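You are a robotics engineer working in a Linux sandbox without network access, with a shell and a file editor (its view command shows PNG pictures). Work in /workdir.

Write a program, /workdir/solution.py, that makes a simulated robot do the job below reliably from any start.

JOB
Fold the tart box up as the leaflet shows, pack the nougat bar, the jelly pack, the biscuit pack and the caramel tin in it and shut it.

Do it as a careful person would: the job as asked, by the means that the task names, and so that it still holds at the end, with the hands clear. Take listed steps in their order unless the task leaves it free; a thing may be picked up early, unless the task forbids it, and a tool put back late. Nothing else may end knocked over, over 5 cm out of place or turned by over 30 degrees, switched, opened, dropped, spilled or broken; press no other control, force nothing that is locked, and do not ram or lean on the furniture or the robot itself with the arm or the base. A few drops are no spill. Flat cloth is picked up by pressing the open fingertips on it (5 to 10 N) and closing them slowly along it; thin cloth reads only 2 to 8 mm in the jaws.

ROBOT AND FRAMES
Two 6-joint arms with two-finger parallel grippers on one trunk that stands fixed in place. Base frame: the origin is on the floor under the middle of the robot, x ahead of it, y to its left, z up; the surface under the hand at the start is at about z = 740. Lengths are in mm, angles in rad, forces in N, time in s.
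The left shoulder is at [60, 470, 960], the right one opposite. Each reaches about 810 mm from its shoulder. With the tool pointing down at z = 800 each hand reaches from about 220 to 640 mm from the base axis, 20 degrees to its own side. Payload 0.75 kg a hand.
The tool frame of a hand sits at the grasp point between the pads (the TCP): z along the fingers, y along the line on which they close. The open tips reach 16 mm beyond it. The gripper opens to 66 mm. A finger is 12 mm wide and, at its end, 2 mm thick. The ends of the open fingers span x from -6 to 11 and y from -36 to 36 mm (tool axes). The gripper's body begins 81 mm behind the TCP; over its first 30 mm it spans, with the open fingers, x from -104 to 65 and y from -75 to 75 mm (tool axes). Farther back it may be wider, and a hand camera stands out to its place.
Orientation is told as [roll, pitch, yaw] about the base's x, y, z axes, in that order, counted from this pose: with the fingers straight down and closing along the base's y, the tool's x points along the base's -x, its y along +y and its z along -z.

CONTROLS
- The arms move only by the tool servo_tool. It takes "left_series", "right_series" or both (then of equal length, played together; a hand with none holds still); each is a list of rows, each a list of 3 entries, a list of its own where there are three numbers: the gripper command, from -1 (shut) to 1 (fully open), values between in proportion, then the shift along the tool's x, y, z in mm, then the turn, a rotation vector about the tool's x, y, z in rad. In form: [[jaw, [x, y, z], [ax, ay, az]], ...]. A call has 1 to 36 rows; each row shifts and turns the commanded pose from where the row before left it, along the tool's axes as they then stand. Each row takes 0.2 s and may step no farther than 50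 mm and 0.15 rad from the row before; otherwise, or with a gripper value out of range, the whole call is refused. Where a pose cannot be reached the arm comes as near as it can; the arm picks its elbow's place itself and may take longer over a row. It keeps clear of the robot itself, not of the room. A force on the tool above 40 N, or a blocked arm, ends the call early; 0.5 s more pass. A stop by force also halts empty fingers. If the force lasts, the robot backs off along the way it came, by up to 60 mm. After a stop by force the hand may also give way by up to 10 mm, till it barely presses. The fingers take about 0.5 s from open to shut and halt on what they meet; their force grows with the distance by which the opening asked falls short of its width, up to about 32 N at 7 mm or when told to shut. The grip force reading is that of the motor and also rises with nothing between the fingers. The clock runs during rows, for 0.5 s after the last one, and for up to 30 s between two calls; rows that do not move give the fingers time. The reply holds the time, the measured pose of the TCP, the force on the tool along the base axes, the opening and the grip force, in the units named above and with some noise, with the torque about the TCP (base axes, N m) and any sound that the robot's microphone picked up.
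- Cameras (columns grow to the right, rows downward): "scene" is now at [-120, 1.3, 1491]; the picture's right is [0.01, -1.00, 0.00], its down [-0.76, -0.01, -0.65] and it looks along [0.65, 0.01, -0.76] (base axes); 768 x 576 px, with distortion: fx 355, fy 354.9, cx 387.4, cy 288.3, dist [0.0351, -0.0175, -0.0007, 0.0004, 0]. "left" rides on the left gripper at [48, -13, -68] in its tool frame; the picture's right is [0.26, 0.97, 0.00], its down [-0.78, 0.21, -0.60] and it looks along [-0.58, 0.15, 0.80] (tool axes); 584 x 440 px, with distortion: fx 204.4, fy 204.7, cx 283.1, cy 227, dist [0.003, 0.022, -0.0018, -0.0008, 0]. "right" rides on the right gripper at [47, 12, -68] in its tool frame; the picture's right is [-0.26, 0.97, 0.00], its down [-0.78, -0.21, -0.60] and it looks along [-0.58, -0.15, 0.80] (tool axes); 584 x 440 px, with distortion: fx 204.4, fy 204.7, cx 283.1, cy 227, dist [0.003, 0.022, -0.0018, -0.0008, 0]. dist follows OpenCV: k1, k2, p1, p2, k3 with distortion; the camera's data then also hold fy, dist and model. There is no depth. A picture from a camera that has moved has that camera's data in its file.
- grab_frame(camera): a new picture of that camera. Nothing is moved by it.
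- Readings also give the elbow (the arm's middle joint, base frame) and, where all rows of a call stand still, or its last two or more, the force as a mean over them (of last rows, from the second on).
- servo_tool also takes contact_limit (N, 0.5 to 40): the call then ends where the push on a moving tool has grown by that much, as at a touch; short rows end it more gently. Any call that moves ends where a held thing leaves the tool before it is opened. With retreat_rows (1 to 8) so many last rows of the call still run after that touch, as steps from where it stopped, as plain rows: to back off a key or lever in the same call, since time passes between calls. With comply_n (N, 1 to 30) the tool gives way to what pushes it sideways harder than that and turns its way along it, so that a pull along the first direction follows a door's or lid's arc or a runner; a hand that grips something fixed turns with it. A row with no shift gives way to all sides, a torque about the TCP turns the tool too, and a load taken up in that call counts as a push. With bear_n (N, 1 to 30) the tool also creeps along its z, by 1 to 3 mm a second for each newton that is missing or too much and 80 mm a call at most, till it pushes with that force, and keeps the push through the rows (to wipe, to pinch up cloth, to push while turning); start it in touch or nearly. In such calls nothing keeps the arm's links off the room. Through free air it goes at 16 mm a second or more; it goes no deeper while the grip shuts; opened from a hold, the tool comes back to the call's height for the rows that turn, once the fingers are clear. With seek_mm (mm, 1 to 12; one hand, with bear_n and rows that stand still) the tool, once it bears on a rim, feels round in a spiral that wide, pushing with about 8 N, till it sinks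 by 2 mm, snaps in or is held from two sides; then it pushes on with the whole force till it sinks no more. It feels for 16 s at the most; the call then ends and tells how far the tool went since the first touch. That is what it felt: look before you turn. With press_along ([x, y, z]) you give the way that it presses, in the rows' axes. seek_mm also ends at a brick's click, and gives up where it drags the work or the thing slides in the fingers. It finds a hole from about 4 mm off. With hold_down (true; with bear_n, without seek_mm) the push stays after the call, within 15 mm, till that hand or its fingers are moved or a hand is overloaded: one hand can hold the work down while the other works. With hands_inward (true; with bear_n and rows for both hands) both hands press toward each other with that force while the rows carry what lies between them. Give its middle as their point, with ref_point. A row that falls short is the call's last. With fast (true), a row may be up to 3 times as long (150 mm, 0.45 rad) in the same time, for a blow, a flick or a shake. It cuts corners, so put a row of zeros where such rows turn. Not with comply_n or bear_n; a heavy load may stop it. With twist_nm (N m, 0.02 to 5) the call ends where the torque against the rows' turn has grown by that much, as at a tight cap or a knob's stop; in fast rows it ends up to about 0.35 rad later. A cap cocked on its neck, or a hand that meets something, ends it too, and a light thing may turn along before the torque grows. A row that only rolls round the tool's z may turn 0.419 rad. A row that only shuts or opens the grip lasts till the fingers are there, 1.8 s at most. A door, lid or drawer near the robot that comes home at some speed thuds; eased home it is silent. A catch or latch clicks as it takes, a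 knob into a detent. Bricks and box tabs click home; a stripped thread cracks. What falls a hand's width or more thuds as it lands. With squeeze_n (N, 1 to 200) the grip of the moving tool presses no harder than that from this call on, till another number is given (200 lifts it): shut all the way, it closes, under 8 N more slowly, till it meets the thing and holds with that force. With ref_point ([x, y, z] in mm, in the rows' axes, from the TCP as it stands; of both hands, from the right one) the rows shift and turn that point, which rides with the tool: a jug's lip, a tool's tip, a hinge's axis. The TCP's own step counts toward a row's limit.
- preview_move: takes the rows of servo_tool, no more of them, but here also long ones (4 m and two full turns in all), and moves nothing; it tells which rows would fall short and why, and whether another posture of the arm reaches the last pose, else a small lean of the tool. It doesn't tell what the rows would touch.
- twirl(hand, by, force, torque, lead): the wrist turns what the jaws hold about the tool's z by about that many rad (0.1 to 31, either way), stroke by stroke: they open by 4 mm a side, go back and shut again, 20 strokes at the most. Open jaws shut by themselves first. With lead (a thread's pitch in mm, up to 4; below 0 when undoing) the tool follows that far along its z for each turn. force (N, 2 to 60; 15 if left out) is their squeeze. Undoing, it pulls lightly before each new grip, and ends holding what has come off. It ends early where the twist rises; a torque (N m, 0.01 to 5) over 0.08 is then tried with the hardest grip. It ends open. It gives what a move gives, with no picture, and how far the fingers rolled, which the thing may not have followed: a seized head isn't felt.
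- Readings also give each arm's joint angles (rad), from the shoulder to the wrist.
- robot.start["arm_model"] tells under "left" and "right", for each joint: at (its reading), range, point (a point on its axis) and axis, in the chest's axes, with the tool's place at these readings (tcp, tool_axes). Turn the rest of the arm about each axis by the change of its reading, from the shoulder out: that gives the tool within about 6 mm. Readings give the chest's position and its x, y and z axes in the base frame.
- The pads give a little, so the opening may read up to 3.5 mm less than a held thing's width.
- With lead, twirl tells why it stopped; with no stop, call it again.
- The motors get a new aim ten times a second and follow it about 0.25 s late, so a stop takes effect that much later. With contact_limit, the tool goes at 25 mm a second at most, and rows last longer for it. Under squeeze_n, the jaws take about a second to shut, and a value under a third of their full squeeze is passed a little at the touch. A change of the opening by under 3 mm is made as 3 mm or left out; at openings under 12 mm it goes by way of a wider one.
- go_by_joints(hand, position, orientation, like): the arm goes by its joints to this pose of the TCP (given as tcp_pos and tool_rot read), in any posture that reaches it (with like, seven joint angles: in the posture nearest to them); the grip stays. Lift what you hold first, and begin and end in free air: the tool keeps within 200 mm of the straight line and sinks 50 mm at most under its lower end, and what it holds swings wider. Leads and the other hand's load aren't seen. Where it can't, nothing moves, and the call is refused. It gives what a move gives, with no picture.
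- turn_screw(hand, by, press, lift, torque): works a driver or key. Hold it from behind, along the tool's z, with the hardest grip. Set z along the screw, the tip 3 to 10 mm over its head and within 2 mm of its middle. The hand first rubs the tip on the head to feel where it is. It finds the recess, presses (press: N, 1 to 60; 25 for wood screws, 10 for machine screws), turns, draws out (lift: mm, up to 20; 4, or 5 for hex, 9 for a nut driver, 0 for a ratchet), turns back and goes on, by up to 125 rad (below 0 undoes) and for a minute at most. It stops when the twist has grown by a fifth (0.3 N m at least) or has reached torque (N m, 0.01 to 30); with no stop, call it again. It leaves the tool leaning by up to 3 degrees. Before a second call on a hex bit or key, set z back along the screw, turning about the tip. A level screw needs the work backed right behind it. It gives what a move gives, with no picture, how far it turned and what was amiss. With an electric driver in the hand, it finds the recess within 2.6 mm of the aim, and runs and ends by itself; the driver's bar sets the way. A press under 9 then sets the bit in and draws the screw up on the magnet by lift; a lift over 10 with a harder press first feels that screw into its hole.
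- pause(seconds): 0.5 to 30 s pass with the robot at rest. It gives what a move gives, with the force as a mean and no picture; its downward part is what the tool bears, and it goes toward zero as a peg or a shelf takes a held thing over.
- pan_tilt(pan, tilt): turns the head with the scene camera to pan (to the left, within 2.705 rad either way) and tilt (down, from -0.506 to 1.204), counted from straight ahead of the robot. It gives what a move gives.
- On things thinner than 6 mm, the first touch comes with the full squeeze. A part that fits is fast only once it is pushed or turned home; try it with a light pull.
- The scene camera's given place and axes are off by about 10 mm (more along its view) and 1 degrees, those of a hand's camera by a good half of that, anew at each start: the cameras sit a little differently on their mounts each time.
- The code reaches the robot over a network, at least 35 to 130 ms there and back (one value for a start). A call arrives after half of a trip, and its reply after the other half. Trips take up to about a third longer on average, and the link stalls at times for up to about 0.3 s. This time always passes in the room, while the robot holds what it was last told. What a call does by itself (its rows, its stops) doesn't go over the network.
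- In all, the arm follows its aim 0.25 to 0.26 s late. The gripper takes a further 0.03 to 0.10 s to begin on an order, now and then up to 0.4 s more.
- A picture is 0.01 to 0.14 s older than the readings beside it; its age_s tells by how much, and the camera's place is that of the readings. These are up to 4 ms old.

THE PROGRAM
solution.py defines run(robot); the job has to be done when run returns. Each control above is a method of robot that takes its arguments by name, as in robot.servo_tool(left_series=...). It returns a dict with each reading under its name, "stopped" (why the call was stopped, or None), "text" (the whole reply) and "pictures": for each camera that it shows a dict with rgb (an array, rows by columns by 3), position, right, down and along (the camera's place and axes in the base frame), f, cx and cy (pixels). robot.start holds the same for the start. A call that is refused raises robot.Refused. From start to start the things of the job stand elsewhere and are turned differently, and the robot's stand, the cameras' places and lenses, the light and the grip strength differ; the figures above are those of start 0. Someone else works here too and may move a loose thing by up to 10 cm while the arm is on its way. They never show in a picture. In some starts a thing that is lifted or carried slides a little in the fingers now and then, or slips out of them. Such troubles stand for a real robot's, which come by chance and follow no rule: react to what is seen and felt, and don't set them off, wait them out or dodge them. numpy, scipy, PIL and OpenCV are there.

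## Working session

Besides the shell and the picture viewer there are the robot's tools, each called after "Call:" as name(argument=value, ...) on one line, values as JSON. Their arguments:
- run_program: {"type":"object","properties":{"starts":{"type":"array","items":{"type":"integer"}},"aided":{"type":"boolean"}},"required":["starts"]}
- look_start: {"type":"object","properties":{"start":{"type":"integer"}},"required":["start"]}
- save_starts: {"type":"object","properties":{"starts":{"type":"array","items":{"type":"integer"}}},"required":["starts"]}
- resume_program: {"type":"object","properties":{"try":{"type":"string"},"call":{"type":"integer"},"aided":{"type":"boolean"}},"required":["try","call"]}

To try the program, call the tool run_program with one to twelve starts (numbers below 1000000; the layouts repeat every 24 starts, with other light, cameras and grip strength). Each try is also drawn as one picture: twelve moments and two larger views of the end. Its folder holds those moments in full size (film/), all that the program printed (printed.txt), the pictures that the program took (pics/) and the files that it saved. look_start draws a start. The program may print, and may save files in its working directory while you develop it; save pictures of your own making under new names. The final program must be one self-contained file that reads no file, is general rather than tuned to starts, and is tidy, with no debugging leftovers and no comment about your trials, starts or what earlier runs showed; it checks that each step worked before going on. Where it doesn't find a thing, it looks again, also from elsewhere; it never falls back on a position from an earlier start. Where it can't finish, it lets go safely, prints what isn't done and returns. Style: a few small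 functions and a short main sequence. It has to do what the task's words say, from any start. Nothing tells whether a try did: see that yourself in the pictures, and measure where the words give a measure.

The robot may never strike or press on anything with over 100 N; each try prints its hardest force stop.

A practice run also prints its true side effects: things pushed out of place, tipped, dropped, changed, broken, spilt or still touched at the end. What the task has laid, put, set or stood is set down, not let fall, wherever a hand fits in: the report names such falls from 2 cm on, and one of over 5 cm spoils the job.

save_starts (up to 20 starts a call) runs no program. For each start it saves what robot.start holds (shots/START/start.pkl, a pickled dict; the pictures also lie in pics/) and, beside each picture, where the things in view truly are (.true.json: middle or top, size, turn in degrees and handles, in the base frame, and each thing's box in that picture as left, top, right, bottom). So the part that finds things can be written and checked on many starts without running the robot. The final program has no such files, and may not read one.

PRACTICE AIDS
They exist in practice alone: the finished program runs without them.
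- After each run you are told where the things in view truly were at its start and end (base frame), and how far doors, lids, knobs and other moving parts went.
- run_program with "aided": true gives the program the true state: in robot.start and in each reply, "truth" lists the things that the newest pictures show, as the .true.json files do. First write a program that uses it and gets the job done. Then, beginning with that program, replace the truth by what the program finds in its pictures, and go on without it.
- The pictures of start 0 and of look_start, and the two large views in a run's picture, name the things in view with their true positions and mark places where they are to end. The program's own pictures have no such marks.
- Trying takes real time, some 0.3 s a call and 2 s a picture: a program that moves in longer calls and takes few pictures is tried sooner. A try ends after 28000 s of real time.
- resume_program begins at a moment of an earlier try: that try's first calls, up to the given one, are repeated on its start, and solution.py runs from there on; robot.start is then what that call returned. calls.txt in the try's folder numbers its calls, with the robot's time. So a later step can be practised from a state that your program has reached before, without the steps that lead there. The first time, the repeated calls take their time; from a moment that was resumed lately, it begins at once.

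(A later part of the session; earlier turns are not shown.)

```bash
cd /workdir; ls; ls dev dev/src; wc -l dev/src/*; cat dev/src/a_base.py dev/src/b_arm.py
```

```text
dev
pics
runs
shots
solution.py
start0
view
dev:
__pycache__
blank.png
bundle.py
calib.pkl
core.py
dbg.py
dry.py
ed.py
fing.py
fing2.py
fric.py
fric2.py
geo.py
hook.py
job.py
lib.py
main.py
mk.sh
mont.py
mot.py
pnp.pkl
pnp.py
pnp2.py
sheet.py
slide.pkl
src
st.py
stiff.py
t1.py
t2.py
t3.py
t4.py
vis.py

dev/src:
a_base.py
b_arm.py
c_see.py
d_card.py
e_cal.py
f_things.py
g_moves.py
h_pack.py
z_main.py
   56 dev/src/a_base.py
  235 dev/src/b_arm.py
  136 dev/src/c_see.py
  127 dev/src/d_card.py
   69 dev/src/e_cal.py
   36 dev/src/f_things.py
  255 dev/src/g_moves.py
  175 dev/src/h_pack.py
  120 dev/src/z_main.py
 1209 total
"""Folds a tart box from its flat blank, packs four things in it and shuts it.

Lengths are in mm, forces in N and angles in degrees; joint angles are in rad.
The box's own axes are X (across it, away from the robot), Y (from the front wall towards the lid) and Z (up).
"""
import copy
import re

import cv2
import numpy as np
from scipy.ndimage import map_coordinates
from scipy.spatial.transform import Rotation

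TABLE = 740.
UP = np.array([0., 0., 1.])
LEVEL = np.array([1., 1., 0.])
NO_LOAD = np.zeros(6)


class Failed(Exception):
    """A move or a step did not work."""


def vec(*numbers):
    return np.array(numbers, float)


def unit(v):
    return v / np.linalg.norm(v, axis=-1, keepdims=True)


def cos(degrees):
    return np.cos(np.radians(degrees))


def sin(degrees):
    return np.sin(np.radians(degrees))


def spin(rotation_vector):
    return Rotation.from_rotvec(rotation_vector).as_matrix()


def turn_between(old, new):
    """Rotation vector, along the old axes, that turns them into the new ones."""
    return Rotation.from_matrix(old.T @ new).as_rotvec()


def attitude(along, across, housing):
    """Tool axes: fingers along one way, closing across another, the camera's housing towards the third."""
    z = unit(along)
    y = unit(across - z * (across @ z))
    x = np.cross(y, z)
    return np.column_stack([x, y, z] if x @ housing < 0 else [-x, -y, z])


# ---------------------------------------------------------------- the robot

TIP = vec(3.9, 0, 15.5)                          # between the fingertips, in the tool frame
WRIST = 215.                                     # from the fingertips back to the wrist's centre
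MOVING = [0, 1, 3, 4, 5, 6]                      # the joints that an arm really has
STIFFNESS = vec(150, 265, 230, 40, 110, 40)      # N m per rad
DOWNWARD = np.diag([-1., 1., -1.])


class Arm:
    """A soft arm. Poses are those of the fingertips; a waypoint is (position, axes, opening, load)."""

    def __init__(self, rig, name, start):
        model, chest = start['arm_model'][name], vec(*start['chest position'])
        self.rig, self.name = rig, name
        self.model_joints = np.array(model['at'])[MOVING]
        self.model_pose = vec(*model['tcp']) + chest, Rotation.from_matrix(np.array(model['tool_axes']).T).as_matrix()
        self.pivots, self.axes = np.array(model['point'])[MOVING] + chest, unit(np.array(model['axis'])[MOVING])
        self.limits = np.array(model['range'])[MOVING].T + [[.02], [-.02]]
        self.shoulder = self.pivots[1]
        self.side = np.sign(self.shoulder[1])
        self.errors = np.zeros(12)               # of the joint readings, then of the camera's place and axes
        self.gains = np.ones(3)                  # of the camera's colours
        self.heading = np.zeros(6)               # the way each joint moved last
        self.read(start)
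        self.restart(unsure=False)
        self.opening = self.width
        (p, R), camera = self.reading, View(start['pictures'][name], self)
        self.mount = (camera.position - p) @ R, R.T @ camera.axes

    def chain(self, joints):
        """The TCP's position and axes, its Jacobian and the joints' pivots."""
        R, shift, pivots, axes = np.eye(3), np.zeros(3), [], []
        for axis, pivot, turn in zip(self.axes, self.pivots, spin(self.axes * (joints - self.model_joints)[:, None])):
            pivots.append(R @ pivot + shift)
            axes.append(R @ axis)
            shift, R = shift + R @ (pivot - turn @ pivot), R @ turn
        p, pivots, axes = R @ self.model_pose[0] + shift, np.array(pivots), np.array(axes)
        return p, R @ self.model_pose[1], np.vstack([np.cross(axes, p - pivots).T, axes.T]), pivots

    def read(self, reply):
        """Takes over a reply's readings; the tool's pose refines the coarser joint angles."""
        self.reading = (vec(*reply[self.name + '_tcp_pos']),
                        Rotation.from_euler('xyz', reply[self.name + '_tool_rot']).as_matrix() @ DOWNWARD)
        self.width, self.grip = reply[self.name + '_grip_width'], reply[self.name + '_grasp_force']
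        joints, weight = np.array(reply[self.name + '_joint angles'])[MOVING], np.repeat([10., 2500.], 3)
        p, R, J, _ = self.chain(joints)
        J, miss = J * weight[:, None], np.r_[self.reading[0] - p, R @ turn_between(R, self.reading[1])] * weight
        self.joints = joints + np.linalg.solve(J.T @ J + np.eye(6) * 2000 ** 2, J.T @ miss)

    def restart(self, unsure):
        self.command, self.aim, self.load, self.unsure = self.reading, self.joints.copy(), NO_LOAD, unsure

    def tips(self, joints):
        p, R, _, _ = self.chain(joints + self.errors[:6])
        return p + R @ TIP, R

    @property
    def pose(self):
        return self.tips(self.joints)

    @property
    def goal(self):
        return self.tips(self.aim)

    def camera(self, view=None):
        """The hand camera's true place and axes, for a view or else in the tool frame."""
        p, R = self.chain(view.joints + self.errors[:6])[:2] if view else (np.zeros(3), np.eye(3))
        return p + R @ (self.mount[0] + self.errors[6:9]), R @ spin(self.errors[9:]) @ self.mount[1]

    def solve(self, p, R, joints):
        """Joint readings for a pose, searched from the given ones; None where it is out of reach."""
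        weight = np.repeat([1., 200.], 3)
        for _ in range(80):
            now, axes, J, _ = self.chain(joints + self.errors[:6])
            J, miss = J * weight[:, None], np.r_[p - R @ TIP - now, axes @ turn_between(axes, R)] * weight
            if abs(miss).max() < .02:
                break
            step = np.linalg.solve(J.T @ J + 4 * np.eye(6), J.T @ miss)
            joints = np.clip(joints + step * min(1, .3 / abs(step).max()), *self.limits)
        return joints if np.linalg.norm(miss) < 2 else None

    def posture(self, p, R):
        """Joint readings for a pose with the elbow up and the wrist bent downward."""
        x, y, _ = p - R[:, 2] * WRIST - self.shoulder
        for roll in (0, -2.2, 2.2):
            joints = self.solve(p, R, vec(-np.arctan2(y, x), .5, 1.3, 0, 1.1, roll))
            if joints is not None:
                return joints
        raise Failed(f'the {self.name} hand cannot reach {np.round(p)}')

    def lead(self, joints, load):
        """How far the command has to lie beyond these joint angles, for friction, sag and the load on the tips."""
        p, R, J, pivots = self.chain(joints)

        def lever(joint, point):
            return -np.cross(J[3:, joint], point - pivots[joint])[2] / 500

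        upper = vec(lever(1, pivots[2]), lever(1, pivots[4]), lever(1, p))
        lower = vec(lever(2, pivots[4]), lever(2, p))
        sag = vec(-.6, upper @ (6.2, 23.4, 2.2) - 16.6, lower @ (-33.4, 6.3) + 11.5,
                  23 * lever(3, p) + 1.6, 8 * lever(4, p) + 3, -2)
        friction = vec(2.7, 10.5 + 4.4 * upper.sum(), np.clip(15 - 6.7 * lower.sum(), 5, 10), 3.3, 3.9, 3.4)
        wrench = np.r_[load[:3], load[3:] + np.cross(R @ TIP, load[:3])]
        return (friction * self.heading - sag + J.T @ wrench / STIFFNESS) / 1000

    def line(self, waypoints, step=30, angle=6):
        """A path of (joints, opening, load) along straight lines; what a waypoint leaves out stays as it is."""
        (p, R), joints, opening, load, path = self.goal, self.aim, self.opening, self.load, []
        for waypoint in waypoints:
            P, Q, opening, new_load = [old if new is None else new
                                       for old, new in zip((p, R, opening, load), (*waypoint, None, None, None, None))]
            new_load, turn = np.r_[new_load, np.zeros(6 - len(new_load))], turn_between(R, Q)
            sizes = np.linalg.norm([(P - p) / step, np.degrees(turn) / angle, (new_load - load)[:3] / 5], axis=1)
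            for part in np.linspace(0, 1, int(max(sizes) - 1e-3) + 2)[1:]:
                joints = self.solve(p + (P - p) * part, R @ spin(turn * part), joints)
                if joints is None:
                    raise Failed(f'the {self.name} hand cannot reach {np.round(P)}')
                path.append((joints, opening, load + (new_load - load) * part))
            p, R, load = P, Q, new_load
        return path

    def swing(self, p, R, opening):
        """A path by the joints through free air, which sinks no lower than its ends."""
        end, floor, path = self.posture(p, R), min(p[2], self.goal[0][2]), []
        count = int(max(abs(end - self.aim) / vec(.07, .07, .08, .12, .12, .13))) + 2
        for joints in np.linspace(self.aim, end, count)[1:]:
            now, axes = self.tips(joints)
            lifted = self.solve(vec(*now[:2], floor), axes, joints) if now[2] < floor - 3 else None
            path.append((joints if lifted is None else lifted, opening, NO_LOAD))
        return path

    def rows(self, path):
        """The rows for servo_tool, each with the number of the path's step that it belongs to."""
        (p, R), resting, rows = self.command, self.joints, []
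        for number, (joints, opening, load) in enumerate(path):
            moves = abs(joints - resting) > .002
            self.heading = np.where(moves, np.sign(joints - resting), self.heading)
            resting = np.where(moves, joints, resting)
            P, Q, _, _ = self.chain(joints + self.lead(joints, load))
            turn, jaw = turn_between(R, Q), float(np.clip(opening / 33 - 1, -1, 1))
            count = int(max(np.linalg.norm(P - p) / 49, np.linalg.norm(turn) / .148)) + 1
            for _ in range(count):
                rows.append((number, [jaw, ((P - p) @ R / count).tolist(), (turn / count).tolist()]))
                R = R @ spin(turn / count)
            p, R, self.aim, self.opening, self.load = P, Q, joints, opening, load
        self.command = p, R
        return rows

    def go(self, *waypoints, step=30, angle=6, **options):
        self.rig.play({self: self.line(waypoints, step, angle)}, **options)

    def rise(self, height=90):
        p = self.goal[0]
        if p[2] < TABLE + height - 5:
            self.go((None, None, None, NO_LOAD), (vec(*p[:2], TABLE + height),))

    def travel(self, p, R, opening, height=90):
        """Rises, then swings to a pose above p."""
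        self.rise(height)
        if self.unsure:                          # after a stop, only a move by joints sets the command exactly
            self.command = self.chain(self.aim + self.lead(self.aim, NO_LOAD))[:2]
            angles = Rotation.from_matrix(self.command[1] @ DOWNWARD).as_euler('xyz')
            self.rig.call('go_by_joints', hand=self.name, position=self.command[0].tolist(), orientation=angles.tolist())
            self.unsure = False
        self.rig.play({self: self.swing(vec(*p[:2], max(p[2], TABLE + height)), R, opening)})

    def pointer(self, p, lean=0, away=None):
        """Axes for poking at p: the wrist leans 'away' or to the shoulder, at least as far as the reach asks."""
        home = (self.shoulder - p) * LEVEL
        away = unit(home) if away is None else away
        while np.linalg.norm(home - away * WRIST * sin(lean)) > 555 and (lean < 47 or away @ unit(home) < .999):
            lean, away = (lean + 1, away) if lean < 47 else (lean, unit(away + unit(home) * .04))
        return attitude(-away * sin(lean) - UP * cos(lean), np.cross(UP, away), UP - away)

    def park(self):
        p = vec(290, self.side * 520, 930)
        self.travel(p, self.pointer(p), 66)


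class Head:
    """The scene camera, with the errors of its given place and axes."""
    name, joints = 'scene', None

    def __init__(self):
        self.errors, self.gains = np.zeros(6), np.ones(3)

    def camera(self, view):
        return view.given[0] + self.errors[:3], spin(self.errors[3:]) @ view.given[1]


class Rig:
    """The robot's two arms and its head."""

    def __init__(self, robot):
        self.robot, self.head, self.clicks = robot, Head(), 0
        self.arms = Arm(self, 'left', robot.start), Arm(self, 'right', robot.start)

    def call(self, control, **arguments):
        try:
            reply = getattr(self.robot, control)(**arguments)
        except self.robot.Refused as refusal:
            raise Failed(f'{control} was refused: {refusal}')
        if 'left_tcp_pos' in reply:
            for arm in self.arms:
                arm.read(reply)
        self.clicks += sum(line.count('click') for line in reply['text'].splitlines() if 'heard' in line)
        return reply

    def play(self, paths, **options):
        """Runs a path for one arm or for both."""
        rows = {arm: arm.rows(path) for arm, path in paths.items()}
        length = max(map(len, rows.values()))
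        for series in rows.values():
            number, (jaw, _, _) = series[-1]
            series += [(number, [jaw, [0, 0, 0], [0, 0, 0]])] * (length - len(series))
        for first in range(0, length, 36):
            reply = self.call('servo_tool', **options, **{
                arm.name + '_series': [row for _, row in series[first:first + 36]] for arm, series in rows.items()})
            if reply['stopped'] or 'out of reach' in reply['text']:
                for arm in rows:
                    arm.restart(unsure=True)
                if 'left the tool' not in reply['text']:
                    raise Failed(reply['stopped'] or 'a pose was out of reach')
                reached = first + int(re.search(r'in row (\d+)', reply['text'])[1]) - 1
                return self.play({arm: paths[arm][rows[arm][reached][0]:] for arm in rows}, **options)

    def wait(self, seconds):
        self.call('pause', seconds=seconds)

    def view(self, owner):
        """A new picture from the head or from a hand."""
        return View(self.call('grab_frame', camera=owner.name)['pictures'][owner.name], owner).placed()
```

```bash
cd /workdir; cat dev/src/c_see.py dev/src/d_card.py
```

```text
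# ---------------------------------------------------------------- seeing

class View:
    """A picture with the camera that took it."""

    def __init__(self, picture, owner):
        self.owner, self.joints = owner, owner.joints
        self.given = vec(*picture['position']), np.column_stack([picture[k] for k in ('right', 'down', 'along')])
        self.position, self.axes = self.given
        self.focal, self.centre = vec(picture['f'], picture['fy']), vec(picture['cx'], picture['cy'])
        self.dist = vec(*picture['dist'])
        self.rgb = cv2.GaussianBlur(picture['rgb'].astype(np.float32), (0, 0), .7)

    def placed(self):
        self.position, self.axes = self.owner.camera(self)
        return self

    def copy_with(self, rgb):
        other = copy.copy(self)
        other.rgb = rgb
        return other

    def project(self, points):
        x, y, z = np.moveaxis((points - self.position) @ self.axes, -1, 0)
        x, y, (k1, k2, p1, p2, _) = x / np.maximum(z, 1), y / np.maximum(z, 1), self.dist
        r = np.minimum(x * x + y * y, 6)
        radial = 1 + k1 * r + k2 * r * r
        return np.stack([x * radial + 2 * p1 * x * y + p2 * (r + 2 * x * x),
                         y * radial + 2 * p2 * x * y + p1 * (r + 2 * y * y)], -1) * self.focal + self.centre

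    def colours(self, pixels):
        """Red, green and blue at these pixels; black outside the picture."""
        places, gains = np.moveaxis(pixels, -1, 0)[::-1], self.owner.gains
        red, green, blue = (map_coordinates(self.rgb[..., k], places, order=1) * gains[k] for k in range(3))
        clipped = np.clip((red / gains[0] - 235) / 15, 0, 1)
        return np.array([red + clipped * np.maximum(1.14 * green - red, 0), green, blue])

    def edges(self, pixels, normals, reach, strength):
        """Searches along each normal for the sharpest edge; strength rates it from the colours before and after."""
        steps = np.arange(-reach - 3, reach + 3.1, .5)
        colours = self.colours(pixels[:, None] + steps[:, None] * normals[:, None])
        score = strength(colours[..., :-12], colours[..., 4:-8], colours[..., 8:-4], colours[..., 12:])
        best = np.clip(score.argmax(1), 1, score.shape[1] - 2)
        low, peak, high = (score[np.arange(len(best)), best + k] for k in (-1, 0, 1))
        shift = steps[best + 6] + np.clip(.25 * (low - high) / np.minimum(low - 2 * peak + high, -1e-6), -.25, .25)
        return (peak > 12) & (np.minimum(low, high) > 0), pixels + shift[:, None] * normals


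def warmth(colours):
    """How much red outweighs green and blue."""
    return (colours[0] - .7 * colours[1] - .3 * colours[2]) / (colours.sum(0) + 40)


def is_card(colours):
    return (warmth(colours) > -.01) & (colours[0] - colours[2] > .045 * (colours.sum(0) + 40))


def is_table(colours):
    return (warmth(colours) < -.045) & (colours[0] < colours[2])


def balance(views):
    """Takes a camera's colour cast out, so that the table has its true teal."""
    colours = np.hstack([view.colours(view.project(ground((330, 600), (-600, 600), 8, 0).reshape(-1, 3))) for view in views])
    colours = colours[:, colours.sum(0) > 150]
    table = np.median(colours[:, warmth(colours) < np.percentile(warmth(colours), 35)], 1)
    views[0].owner.gains *= vec(.275, .365, .36) * table.sum() / table


def card_to_table(inside, before, after, outside):
    return (before[0] - before[2] - after[0] + after[2]) * is_card(inside) * is_table(outside)


def dark_to_bright(inside, before, after, outside):
    return (after - before).mean(0) * (inside.mean(0) < 90)


def ground(x_range, y_range, cell, height):
    """A grid of points above the table."""
    return np.stack(np.broadcast_arrays(np.arange(*x_range, cell)[:, None], np.arange(*y_range, cell), TABLE + height), -1)


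def match_shape(grid, seen, polygons, headings, rim, sectors, smear=(0, 0)):
    """Where a shape stands out most from every sector of the rim around it: (score, (x, y, heading of its Y)).
    The sides of a thick thing widen its shape by the smear either way."""
    cell = grid[1, 0, 0] - grid[0, 0, 0]
    half = int((np.linalg.norm(np.vstack(polygons), axis=1).max() + np.hypot(*smear) + rim) / cell) + 1
    rows, columns = np.mgrid[-half:half + 1, -half:half + 1]
    sector = (np.arctan2(rows, columns) / np.pi * sectors / 2 + .5) % sectors // 1
    disc = cv2.getStructuringElement(cv2.MORPH_ELLIPSE, (2 * int(rim / cell) + 1,) * 2)
    seen, best = seen.astype(np.float32), (-np.inf, None)
    for heading in headings:
        shape, turn = np.zeros(rows.shape, np.float32), vec((sin(heading), -cos(heading)), (cos(heading), sin(heading)))
        for corners in polygons:
            cells = np.vstack([corners @ turn + smear, corners @ turn - smear])[:, ::-1] / cell + half
            cv2.fillConvexPoly(shape, cv2.convexHull(np.round(cells * 16).astype(np.int32)), 1, shift=4)
        around = cv2.dilate(shape, disc) - shape
        means = [cv2.matchTemplate(seen, part / part.sum(), cv2.TM_CCORR)
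                 for part in [shape] + [around * (sector == k) for k in range(sectors)]]
        score = means[0] - np.max(means[1:], 0) / 2 - np.mean(means[1:], 0) / 2
        row, column = np.unravel_index(score.argmax(), score.shape)
        if score.max() > best[0]:
            best = score.max(), vec(*grid[row + half, column + half, :2], heading)
    return best


def normals_of(view, points, tangents, outward):
    """The points' pixels, and the picture's direction across each edge that leads outward."""
    pixels = view.project(points)
    normals = (view.project(points + tangents) - pixels)[:, ::-1] * (1, -1) + 1e-9
    return pixels, unit(normals) * np.sign(((view.project(points + outward) - pixels) * normals).sum(1))[:, None]


def adjust(terms, unknowns, tolerance):
    """Robust least squares, in place. A term is (the arrays it depends on, its misses in pixels);
    an unknown is (array, expected values, their spreads). Returns the misses."""
    for _ in range(2):
        misses = [term() for _, term in terms]
        columns = []
        for array, _, spreads in unknowns:
            for k, spread in enumerate(spreads):
                array[k] += spread * 1e-3
                columns.append(np.concatenate([
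                    (term() - miss) * 1e3 if spread and any(array is used for used in uses) else miss * 0
                    for (uses, term), miss in zip(terms, misses)]))
                array[k] -= spread * 1e-3
        J, miss = np.array(columns), np.concatenate(misses)
        weighted = J / (1 + (miss / tolerance) ** 2) / 9
        off = np.concatenate([(array - expected) / np.maximum(spreads, 1e-9) for array, expected, spreads in unknowns])
        step = np.linalg.solve(weighted @ J.T + np.eye(len(J)), weighted @ miss + off)
        for array, _, spreads in unknowns:
            array -= step[:len(array)] * spreads
            step = step[len(array):]
    return miss


# ---------------------------------------------------------------- the box

def both_halves(*corners):
    return [*corners, *[(-x, y) for x, y in corners[::-1]]]


def blank():
    """Each panel of the flat blank: its parent, a point of its crease, the way out from there, and its corners."""
    panels = {
        'base': (None, (0, 0), (0, 1), both_halves((86.5, -91.6), (86.5, 91.6))),
        'front wall': ('base', (0, -91.6), (0, -1), both_halves((86.5, -142.5), (86.5, -91.6))),
        'wall top': ('front wall', (0, -142.5), (0, -1), both_halves((82.8, -149.5), (82.8, -142.5))),
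        'inner wall': ('wall top', (0, -149.5), (0, -1), both_halves((82.8, -199.7), (82.8, -149.5))),
        'tabs': ('inner wall', (0, -199.7), (0, -1), both_halves((60, -202.3), (60, -199.7))),
        'back wall': ('base', (0, 91.6), (0, 1), both_halves((86.5, 91.6), (86.5, 142.6))),
        'lid': ('back wall', (0, 142.6), (0, 1), both_halves((82, 142.6), (82, 315.8))),
        'flap': ('lid', (0, 315.8), (0, 1), both_halves((77.5, 315.8), (65.3, 358.6)))}
    for where, s in (('near', -1), ('far', 1)):
        for name, parent, crease, out, corners in (
                ('side', 'base', (86.5, -55), (1, 0), [(86.5, -88.2), (138, -88.2), (138, 88.2), (86.5, 88.2)]),
                ('front ear', where + ' side', (112, -88.2), (0, -1),
                 [(88, -149), (125, -149), (136.2, -131), (136.2, -88.2), (88, -88.2)]),
                ('back ear', where + ' side', (112, 88.2), (0, 1),
                 [(88, 88.2), (136.2, 88.2), (136.2, 128), (125, 146.5), (88, 146.5)]),
                ('wing', 'lid', (82, 245), (1, 0),
                 [(82, 149), (99, 154.3), (113, 171.5), (125.3, 198), (125.3, 293.4), (82, 308.5)])):
            panels[f'{where} {name}'] = (parent, (crease[0] * s, crease[1]), (out[0] * s, out[1]),
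                                         [(x * s, y) for x, y in corners[::s]])
    return panels


PANELS = blank()
NAMES = list(PANELS)
THICKNESS = 3.


def slab(corners):
    """A panel's faces as rows of (normal, distance), and points along its edges as rows of (point, tangent)."""
    corners = np.c_[corners, np.zeros(len(corners))]
    faces, points = [vec(0, 0, 1, THICKNESS), vec(0, 0, -1, 0)], []
    for a, b in zip(corners, np.roll(corners, -1, 0)):
        length, tangent = np.linalg.norm(b - a), unit(b - a)
        faces.append(np.r_[np.cross(tangent, UP), np.cross(tangent, UP) @ a])
        for along in np.linspace(3, length - 3, int(length / 6) * (length > 12)):
            points += [np.r_[a + tangent * along + UP * z, tangent] for z in (.5, THICKNESS - .3)]
    return np.array(faces), np.array(points)


FACES, POINTS = zip(*(slab(corners) for *_, corners in PANELS.values()))
OWNERS = np.repeat(np.arange(len(NAMES)), [len(points) for points in POINTS])
POINTS = np.vstack(POINTS)


class Box:
    """Where the box lies (x, y of its base's middle, and the direction of its Y) and how far each crease is folded."""

    def __init__(self, pose):
        self.pose, self.angles = vec(*pose), np.zeros(len(NAMES))

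    def __getitem__(self, panel):
        return self.angles[NAMES.index(panel)]

    def __setitem__(self, panel, angle):
        self.angles[NAMES.index(panel)] = angle

    @property
    def axes(self):
        y = vec(cos(self.pose[2]), sin(self.pose[2]), 0)
        return np.column_stack([np.cross(y, UP) * np.sign(y[1]), y, UP])

    def way(self, x, y, z=0):
        return self.axes @ vec(x, y, z)

    def at(self, x, y, z=0):
        return vec(*self.pose[:2], TABLE) + self.way(x, y, z)

    def local(self, points):
        return (points - self.at(0, 0)) @ self.axes

    def placements(self):
        """For each panel the matrix and the shift that take it from the flat blank to its place."""
        creases = np.array([(*crease, THICKNESS / 2, out[1], -out[0], 0) for _, crease, out, _ in PANELS.values()])
        turns, placed = spin(creases[:, 3:] * np.radians(self.angles)[:, None]), {None: (self.axes, self.at(0, 0))}
        for name, pivot, turn in zip(NAMES, creases[:, :3], turns):
            R, shift = placed[PANELS[name][0]]
            placed[name] = R @ turn, shift + R @ (pivot - turn @ pivot)
        return [np.array([placed[name][k] for name in NAMES]) for k in (0, 1)]

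    def points(self, chosen):
        """Those of the points on the panels' edges, and their tangents."""
        R, shift = (each[OWNERS[chosen]] for each in self.placements())
        return (R @ POINTS[chosen, :3, None])[..., 0] + shift, (R @ POINTS[chosen, 3:, None])[..., 0]

    def depths(self, origin, rays):
        """For each panel, how far along the rays they meet it; infinite for a miss."""
        depths = []
        for faces, R, shift in zip(FACES, *self.placements()):
            slope = faces[:, :3] @ R.T @ rays.T + 1e-12
            meet = (faces[:, 3] - faces[:, :3] @ R.T @ (origin - shift))[:, None] / slope
            enter, leave = np.where(slope < 0, meet, 0).max(0), np.where(slope > 0, meet, np.inf).min(0)
            depths.append(np.where(enter < leave, enter, np.inf))
        return np.array(depths)

    def outline_term(self, view, reach):
        """Finds the box's outline against the table near where it is expected, as a term for adjust."""
        points, tangents = self.points(slice(None))
        rays = points - view.placed().position
        across = unit(np.cross(rays, tangents))
        free = {k: np.isinf(self.depths(view.position, rays + across * k)).all(0) for k in (-6, -.3, .3, 6)}
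        sign = 1. * (free[.3] & free[6]) - (free[-.3] & free[-6])
        chosen = np.flatnonzero(sign)
        pixels, normals = normals_of(view, points[chosen], tangents[chosen], (across * sign[:, None])[chosen])
        found, targets = view.edges(pixels, normals, reach, card_to_table)
        chosen, targets, normals = chosen[found], targets[found], normals[found]
        return ((self.pose, self.angles, view.owner.errors),
                lambda: ((view.placed().project(self.points(chosen)[0]) - targets) * normals).sum(1))


def find_blank(view):
    """The flat blank, by matching its shape to the picture as seen from above."""
    grid = ground((-200, 1050), (-750, 750), 5, 2)
    colours = view.colours(view.project(grid))
    score, pose = match_shape(grid, is_card(colours) * 1. - is_table(colours),
                              [corners for *_, corners in PANELS.values()], range(2, 360, 4), 25, 1)
    return Box(pose) if score > .95 else None
```

```bash
cd /workdir; cat dev/src/e_cal.py dev/src/f_things.py
```

```text
# ---------------------------------------------------------------- calibration

# Edges of a finger as the hand's camera sees them: two points each, y counted from the pad, and the way outward.
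FINGER = (((9.2, 2.9, 12.8), (12.7, 10.8, -4.8), (0, 1, 0)), ((6.8, 0, 15), (1, 0, 15), (0, 0, 1)),
          ((-1.3, 0, 12.8), (-4, 0, -4.8), (-1, 0, 0)))
# Where a hand looks on the blank (X, Y from its own end), from how far, its yaw, and its lean forward and inward.
GLANCES = ((0, 170, 170, -45, 0, 0), (-100, 40, 130, 0, 0, 30), (100, 50, 110, -90, 30, 0), (-90, 60, 70, -90, -15, 10),
           (90, 30, 70, 20, 25, 0), (100, 200, 80, -60, 25, 30), (-100, 190, 60, -120, 0, 25), (0, 10, 60, 0, 0, -20),
           (90, 330, 110, -30, 35, 25), (-100, 330, 80, -90, 0, 38), (-60, 10, 55, -20, 0, 35), (110, 70, 55, -90, 40, 10))


def finger_term(arm, views, reach):
    """The open fingers' outline in a hand's pictures, which ties the camera to the fingertips."""
    view = views[0].copy_with(np.percentile([view.rgb for view in views], 80, axis=0))
    edges = [(np.linspace(a, b, 8) + (0, arm.width / 2, 0), unit(vec(*b) - a), vec(*out)) for a, b, out in FINGER]
    points, tangents, outward = (np.vstack([np.broadcast_to(edge[k], (8, 3)) * (1, s, 1) for edge in edges for s in (-1, 1)])
                                 for k in range(3))
    view.position, view.axes = arm.camera()
    pixels, normals = normals_of(view, points, tangents, outward)
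    found, targets = view.edges(pixels, normals, reach, dark_to_bright)

    def misses():
        view.position, view.axes = arm.camera()
        return 3 * ((view.project(points) - targets) * normals).sum(1)[found]
    return (arm.errors,), misses


def glance_round(rig, box, arm, glances, height):
    """Pictures of the flat blank from a hand in various postures."""
    views, end = [], np.sign(box.way(0, 1)[1]) * arm.side
    for x, y, distance, yaw, forward, inward in glances:
        along = unit(vec(np.tan(np.radians(forward)), -arm.side * np.tan(np.radians(inward)), -1))
        housing = vec(cos(yaw), arm.side * sin(yaw), 0)
        p = box.at(x, 78 + end * (280 - y)) - along * distance
        p[0] = np.clip(p[0], 300 + 2 * max(forward, 0), 500)
        p[2], R = max(p[2], TABLE + height), attitude(along, np.cross(along, housing), housing)
        try:
            if arm.posture(p, R)[4] > .45 and np.linalg.norm(p - along * WRIST - arm.shoulder) < 575:
                arm.travel(p, R, 66, height)
                views.append(rig.view(arm))
        except Failed:
            continue
    return views


def calibrate(rig, box, glances, height, reaches):
    """Fits the errors of the joint readings and of all cameras, and the blank's pose, to pictures of the blank."""
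    views = {}
    for arm in rig.arms:
        views[arm] = glance_round(rig, box, arm, glances, height)
        arm.park()
        if len(views[arm]) < 4:
            raise Failed(f'the {arm.name} hand could not look at the blank')
        balance(views[arm])
    return fit_errors(rig, box, views, rig.view(rig.head), reaches)


def fit_errors(rig, box, views, scene, reaches):
    unknowns = [(arm.errors, 0, np.repeat([.02, .05, 4, .008], 3)) for arm in rig.arms]
    unknowns += [(rig.head.errors, 0, np.repeat([10, .015], 3)), (box.pose, box.pose.copy(), vec(30, 30, 4))]
    for reach in reaches:
        terms = [box.outline_term(view, reach) for arm in rig.arms for view in views[arm]]
        terms += [finger_term(arm, views[arm], min(reach, 25)) for arm in rig.arms]
        misses = adjust(terms + [box.outline_term(scene, max(2, reach / 6))], unknowns, max(.7, reach / 5))
    if len(misses) < 300 or np.median(abs(misses)) > 1:
        raise Failed('the pictures of the blank do not agree')
    return misses


# ---------------------------------------------------------------- the things to pack

class Thing:
    """A thing to pack: its footprint, how its colour is told (0 to 1), and its place in the box."""

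    def __init__(self, name, length, width, tint, slot):
        self.name, self.length, self.width, self.tint, self.slot = name, length, width, tint, slot
        self.pose = None                         # x, y and the direction of its length
        corners = [(cos(a) * width / 2, sin(a) * width / 2) for a in range(0, 360, 20)]
        self.corners = vec(*corners if length == width else both_halves((width / 2, -length / 2), (width / 2, length / 2)))

    def at(self, height):
        return vec(*self.pose[:2], TABLE + height)

    def find(self, view, middle=(510, 0), extent=(290, 640)):
        """Looks for it within an extent around a middle, then more closely where it seems to be; tells if it is there."""
        for cell, step in ((4, 15), (1.5, 4)):
            grid = ground(*np.transpose([np.subtract(middle, extent) - 70, np.add(middle, extent) + 70]), cell, 9)
            colours, sight = view.colours(view.project(grid)), vec(*middle, TABLE) - view.position
            seen = np.clip(self.tint(*colours / (colours.sum(0) + 40)), 0, 1)
            headings = range(0, 1 if self.length == self.width else 180, step)
            score, pose = match_shape(grid, seen, [self.corners], headings, 12, 4, sight[:2] / sight[2] * 9)
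            middle, extent = pose[:2], (10, 10)
        self.score = score
        if score > .2:
            self.pose = pose
        return score > .2


def things_to_pack():
    return [Thing('jelly pack', 65, 45, lambda r, g, b: (g - np.maximum(r, b) - .015) / .05, (-42, 37)),
            Thing('nougat bar', 85, 28, lambda r, g, b: np.minimum(r - g - .015, b - g + .025) / .04, (14, 26)),
            Thing('biscuit pack', 62, 48, lambda r, g, b: (b - np.maximum(r, g) - .02) / .05, (-41, -37)),
            Thing('caramel tin', 51, 51, lambda r, g, b: np.minimum(r - b, np.minimum(3 * (g - b), 6 * (r - g))) / .35, (38, -42))]
```

```bash
cd /workdir; cat dev/src/g_moves.py
```

```text
# ---------------------------------------------------------------- moves on the box

def persist(rig, what, done, step, tries=3):
    """Repeats a step until it shows as done; after a stop the hand frees itself for the next try."""
    for _ in range(tries):
        if done():
            return
        try:
            step()
        except Failed as trouble:
            print(f'Trying again to {what}: {trouble}')
            for arm in rig.arms:
                if arm.unsure:
                    arm.go((None, None, None, NO_LOAD), (None, None, min(66, arm.width + 12)), squeeze_n=200)
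                    arm.rise()
    if not done():
        raise Failed(f'could not {what}')


def look(box, arm, *panels):
    """Measures where the box lies now and how far these panels are folded."""
    views = [arm.rig.view(arm.rig.head), arm.rig.view(arm)]


def hold(box, arm, y, lean, force):
    """Pins the box to the table with the shut fingertips, leaning to the arm's own end."""
    p = box.at(0, y, THICKNESS + 2)
    R = arm.pointer(p, lean, box.way(0, 1) * np.sign(box.way(0, 1)[1]) * arm.side)
    arm.travel(p, R, 4)
    arm.go((p + UP * 9,), (p + UP * 3,), (p,), (None, None, None, -UP * force), step=22)


class Section:
    """An upright plane across a crease: u counts outward from the crease, z up from the table."""

    def __init__(self, box, arm, crease, out):
        self.origin, self.out = box.at(*crease), box.way(*out)
        along = np.cross(UP, self.out)
        self.housing = along * np.sign(along @ (self.origin - arm.shoulder))
        self.pitch, self.bias = 0, np.zeros(3)

    def within_reach(self, arm):
        """Leans the tool along the crease as far as the arm's reach asks."""
        while self.pitch < 25:
            p, R, _, _ = self.way(0, 22, 30, -3, 0)
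            if np.linalg.norm(p - R[:, 2] * WRIST - arm.shoulder) < 588:
                break
            self.pitch += 1
        return self

    def way(self, finger, u, z, tilt, width, press=0, push=0, short=0):
        """The waypoint that has the inner finger (-1), the outer one (1) or their middle (0) at (u, z), pointing
        outward by tilt; it presses down and pushes inward, and the jaws are told to shut by 'short' more."""
        across = self.out * cos(tilt) + UP * sin(tilt)
        along = (self.out * sin(tilt) - UP * cos(tilt)) * cos(self.pitch) + self.housing * sin(self.pitch)
        to_finger, force = across * width / 2 * finger, self.bias - UP * press - self.out * push
        return (self.origin + self.out * u + UP * (z + 5 * sin(self.pitch)) - to_finger,
                attitude(along, across, self.housing), max(0, width - short), np.r_[force, np.cross(to_finger, force)])

    def roll(self, inset, tilt, *rest, **more):
        """The waypoint that has the inner finger standing on the card, this far inside the crease."""
        return self.way(-1, -inset, THICKNESS + 2 * max(0, sin(tilt)), tilt, *rest, **more)

    def inset(self, arm):
        p, R = arm.pose
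        return (self.origin - p) @ self.out + abs(R[:, 1] @ self.out) * arm.width / 2


def rim(length, angle):
    """Where a raised panel's lower rim lies, from the crease on the card's face."""
    return vec(length * cos(angle) + 1.5 * sin(angle), length * sin(angle) - 1.5 * cos(angle) - 1.5)


def span(length, inset, tilt, bite):
    """The jaws' width as they tilt about the inner finger with the panel's rim on the outer one."""
    places = rim(length, np.arange(0, 170, .2)).T + vec(inset, 0)
    lifted = places @ vec(-sin(tilt), cos(tilt)) >= bite
    return places[lifted.argmax()] @ vec(cos(tilt), sin(tilt)) if lifted.any() else 20


# The stages of a stroke: tilt, squeeze, inward push and downward press.
FLAT_STROKE = ((1, 10, 5, 22), (9, 15, 10, 22), (20, 14, 10, 22), (36, 9, 6, 15))
FLAT_FAR_STROKE = ((1, 10, 4, 24), (9, 17, 6, 26), (20, 17, 6, 26), (36, 12, 4, 18))
RAISED_STROKE = ((20, 9, 4, 14), (45, 6, 4, 12))


def stroke(arm, section, length, angle):
    """Levers a panel up: the inner finger stands inside the crease, and the outer one lifts the rim."""
    radial = unit((section.origin - arm.shoulder) * LEVEL)
    far, flat = radial @ section.out, angle < 8
    stages = RAISED_STROKE if not flat else FLAT_FAR_STROKE if far > .2 else FLAT_STROKE
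    inset, tilt, press = min(62 - rim(length, angle)[0], 22), -3, stages[0][3]
    p, R, _, _ = section.roll(inset, tilt, 66)
    arm.travel(p, R, 66, 70)
    arm.go((p + UP * 9,), (p + UP * 3,), (p,), section.roll(inset, tilt, 66, press - 4), step=22)
    width, bite = vec((cos(tilt), sin(tilt)), (-sin(tilt), cos(tilt))) @ (rim(length, angle) + (inset, 0))
    arm.go(section.roll(inset, tilt, width - 1, press, short=8), (), squeeze_n=8)
    section.bias = (radial * 15 - UP * 10) * np.clip(3 * far, 0, 1) * (1 if flat else .7)
    for next_tilt, squeeze, push, press in stages:
        slack, standing = arm.width - span(length, inset, tilt, bite), section.inset(arm)
        arm.go(*[section.roll(standing, t, span(length, inset, t, bite) + slack, press, push, 9)
                 for t in np.linspace(tilt, next_tilt, 4)[1:]], angle=3, step=5, squeeze_n=squeeze)
        tilt = next_tilt
        if flat and arm.grip < 1:
            break
    section.bias = np.zeros(3)
    if angle > 27:
        standing, widths = section.inset(arm), np.linspace(arm.width, 2, int(arm.width / 4) + 2)[1:]
        arm.go(*[section.roll(min(standing, max(3, (w - 2) / cos(tilt))), tilt, w, 8, short=4) for w in widths], (),
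               squeeze_n=25)
    standing, width = section.inset(arm), arm.width
    parts = np.linspace(0, 1, int(max((66 - width) / 4.5, tilt / 5)) + 2)
    arm.go(*[section.roll(standing + 3 * k, tilt * (1 - k), width + (66 - width) * k, 5) for k in parts],
           (section.roll(standing + 3, 0, 66)[0] + UP * 70, None, None, NO_LOAD), squeeze_n=200)


def crease_of(box, arm, panel):
    """The section across a panel's crease, and how far the panel reaches out from it."""
    _, crease, out, corners = PANELS[panel]
    return Section(box, arm, crease, out).within_reach(arm), max(np.subtract(corners, crease) @ out)


def lever_up(box, arm, panel, angle):
    """Strokes a flat panel up until it stays at this angle or more."""
    def step():
        try:
            stroke(arm, *crease_of(box, arm, panel), box[panel])
        finally:
            look(box, arm, panel)
    persist(arm.rig, f'raise the {panel}', lambda: box[panel] >= angle, step, 8)


def press_over(box, arm, panel, angle, force):
    """Bends a raised panel far inward for a while, so that it springs back no farther than upright."""
    section, length = crease_of(box, arm, panel)

    def spot(a):
        return section.origin + section.out * ((length - 9) * cos(a) + 5 * sin(a)) + UP * (2 + (length - 9) * sin(a) - 4.5 * cos(a))

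    start = min(55, box[panel] - 18)
    arm.travel(spot(start), arm.pointer(spot(start), 20, -section.housing), 0)
    arm.go((spot(start),))
    arm.go(*[(spot(a),) for a in np.linspace(start, angle - 10, 9)],
           (spot(angle), None, None, (UP * cos(angle) - section.out * sin(angle)) * force), step=10)
    arm.rig.wait(10)
    arm.go((None, None, None, NO_LOAD), *[(spot(a),) for a in np.linspace(angle - 10, 60, 6)], step=15)
    arm.rise()
    look(box, arm, panel)


def swing_ear(box, arm, x, y):
    """Sweeps an ear of a raised side far inward and holds it there for a while; x and y tell the corner."""
    def spot(a):
        return box.at(x * (88 - 47 * sin(a) + 4 * cos(a)), y * (88.2 + 47 * cos(a) + 4 * sin(a)), 13)

    arm.travel(spot(-70), arm.pointer(spot(-60), 40, box.way(0, y)), 0)
    arm.go((spot(-70),), (spot(-50),), (spot(-30),))
    arm.go(*[(spot(a),) for a in np.linspace(-15, 140, 12)], step=12)
    arm.rig.wait(8)
    arm.go(*[(spot(a),) for a in (120, 100, 80, 60)], (spot(50) + UP * 80,))


def nudge_side(box, arm, x):
    """Pushes a side upright from outside."""
    p = box.at(x * 112, -50, 38)
    arm.travel(p, arm.pointer(p, 25, box.way(0, -1)), 0)
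    arm.go((p,), (box.at(x * 91, -50, 38),), (), (p,), step=10)
    arm.rise()


def roll_front(box, arm):
    """Sweeps the front wall up from under the inner wall, rolls that over the ears and pinches the two together."""
    way = Section(box, arm, (0, -91.6), (0, -1)).way
    p, R, _, _ = way(1, 120, 2, -36, 0)
    arm.travel(p, R, 0)
    arm.go((p + UP * 10,), (p,), way(1, 102, 2, -36, 0), step=15)
    arm.go(*[way(-1, 98 * cos(a) + 2, 3 + 98 * sin(a), a * .08 - 36, 0) for a in range(8, 73, 8)], step=10)
    arm.go(*[way(-1, 30, 95, -30, width) for width in np.linspace(0, 58, 6)[1:]])
    over = (10, 102, -30, 58), (-8, 102, -30, 58), (-24, 95, -30, 58), (-37, 83, -30, 58), (-46, 68, -28, 62), (-50, 54, -22, 64)
    arm.go(*[way(-1, *stage, 2) for stage in over], step=6, angle=4)
    down = (-48, 41, -12, 60), (-42, 29, -5, 51), (-34, 20, 0, 41), (-26, 14, 0, 32), (-18, 11, 0, 23)
    arm.go(*[way(-1, *stage, 6, -4) for stage in down], step=5, angle=4)
    for u, width in ((-14, 17), (-10, 10), (-10, 10), (-10, 10)):
        arm.go(way(-1, u, 10, 0, width, -2, -8, short=17), (), ())
        if width == 10 and arm.width < 9.5:
            break
    arm.go(way(0, -3, 12, 0, 30), (), (), way(0, -3, 90, 0, 30))


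def press_tabs(box, arm, force):
    """Presses on the rolled wall, so that its tabs click into the base."""
    way = Section(box, arm, (0, -91.6), (0, -1)).way
    arm.travel(*way(0, -5, 75, 0, 0)[:3], 75)
    arm.go(way(0, -5, 60, 0, 0), way(0, -5, 55, 0, 0), *[step for part in (.3, .65, 1)
                                                         for step in (way(0, -5, 54, 0, 0, force * part), (), ())])
    arm.rise()


def hold_front_wall(box, arm):
    p, R, _, _ = Section(box, arm, (0, -88.5), (0, -1)).way(0, 0, 54, -33, 0)
    arm.travel(p, R, 0, 100)
    arm.go((p + UP * 9,), (p + UP * 3,), (p,), (None, None, None, -UP * 25), step=22)


def lift_lid(box, arm):
    """Lifts the lid by its flap until the back wall's crease gives, so that a finger fits under it."""
    way, flap = Section(box, arm, (0, 91.6), (0, 1)).way, box['flap'] + 3

    def grip(a, width, give=0, up=24):
        slope = a + flap - give
        return way(0, 223.2 * cos(a) + up * cos(slope), 1.5 + 223.2 * sin(a) + up * sin(slope), slope - 90, width)

    arm.travel(*grip(0, 30, up=70)[:3])
    arm.go(grip(0, 30, up=70), grip(0, 30), grip(0, 0), (), ())
    arm.go(*[grip(a, 0, a / 2) for a in np.linspace(0, 50, 8)[1:]], step=12)
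    arm.rig.wait(4)
    arm.go(*[grip(a, 0, a / 2 * (a - 13) / 37) for a in np.linspace(50, 13, 5)[1:]], step=12)
    arm.go(grip(13, 50), (), (), grip(13, 50, up=80))


def lower_lid(box, arm):
    """Sweeps the back wall up and the lid over until it is ajar, then keeps both there with the open jaws."""
    way = Section(box, arm, (0, 91.6), (0, 1)).way

    def on_lid(a, r, width=0, tilt=-38):
        off = 1.5 if width else 3.5
        return way(-1, off * cos(a) - r * sin(a), 52.4 + r * cos(a) + off * sin(a), tilt, width, 300 / r * sin(a), 300 / r * cos(a))

    arm.travel(*way(-1, 250, 14, -38, 0)[:3], 110)
    arm.go(way(-1, 250, 14, -38, 0), way(-1, 205, 14, -38, 0))
    arm.go(*[way(-1, 205 * cos(a) + 3 * sin(a), 1.5 + 205 * sin(a), -38, 0) for a in range(10, 91, 10)])
    arm.go(on_lid(6, 150), on_lid(14, 145), *[on_lid(a, 150 - a * .7) for a in range(22, 63, 8)], step=15)
    arm.go(on_lid(61, 90, 0, -22), on_lid(61, 75, 66, -20), on_lid(61, 48, 66, -20), on_lid(62, 48, 66), step=8)
    arm.go(on_lid(62, 48, 60), ())


def tuck_flap(box, arm):
    """Takes the lid's front corner in the open jaws, folds the flap in behind the front wall and pushes the lid down."""
    way = Section(box, arm, (0, 93), (0, -1)).way

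    def jaws(ajar, back, tilt, width, press=0):
        r = 173.2 - back
        return way(-1, r * cos(ajar) - 1.5 * sin(ajar), 52.3 + r * sin(ajar) + 1.5 * cos(ajar), ajar + tilt, width, press)

    p = arm.goal[0]
    arm.go((None, None, None, NO_LOAD), (p + box.way(0, -15, 10),), (p + box.way(0, -45, 30),), (p + box.way(0, -45, 135),))
    arm.go(jaws(45, 10, -55, 66), jaws(39, 15, -50, 66), jaws(33, 20, -45, 66), jaws(26, 20, -40, 66), step=12)
    arm.go(jaws(25, 28, -40, 52), jaws(24, 35, -37, 36.5), (), step=5)
    arm.go(*[jaws(ajar, 35, -37, 36.5) for ajar in (18, 13, 10.5)], step=6)
    arm.go(jaws(10, 35, -25, 48), jaws(10, 35, -18, 66), step=6)
    arm.go(jaws(4, 35, -15, 66, 3), jaws(1, 35, -15, 66, 4), jaws(.5, 35, -15, 66, 6), step=6)
    arm.rig.wait(8)
    arm.go(jaws(1, 35, -15, 66), (arm.goal[0] + box.way(0, -10, 60),), step=10)
```

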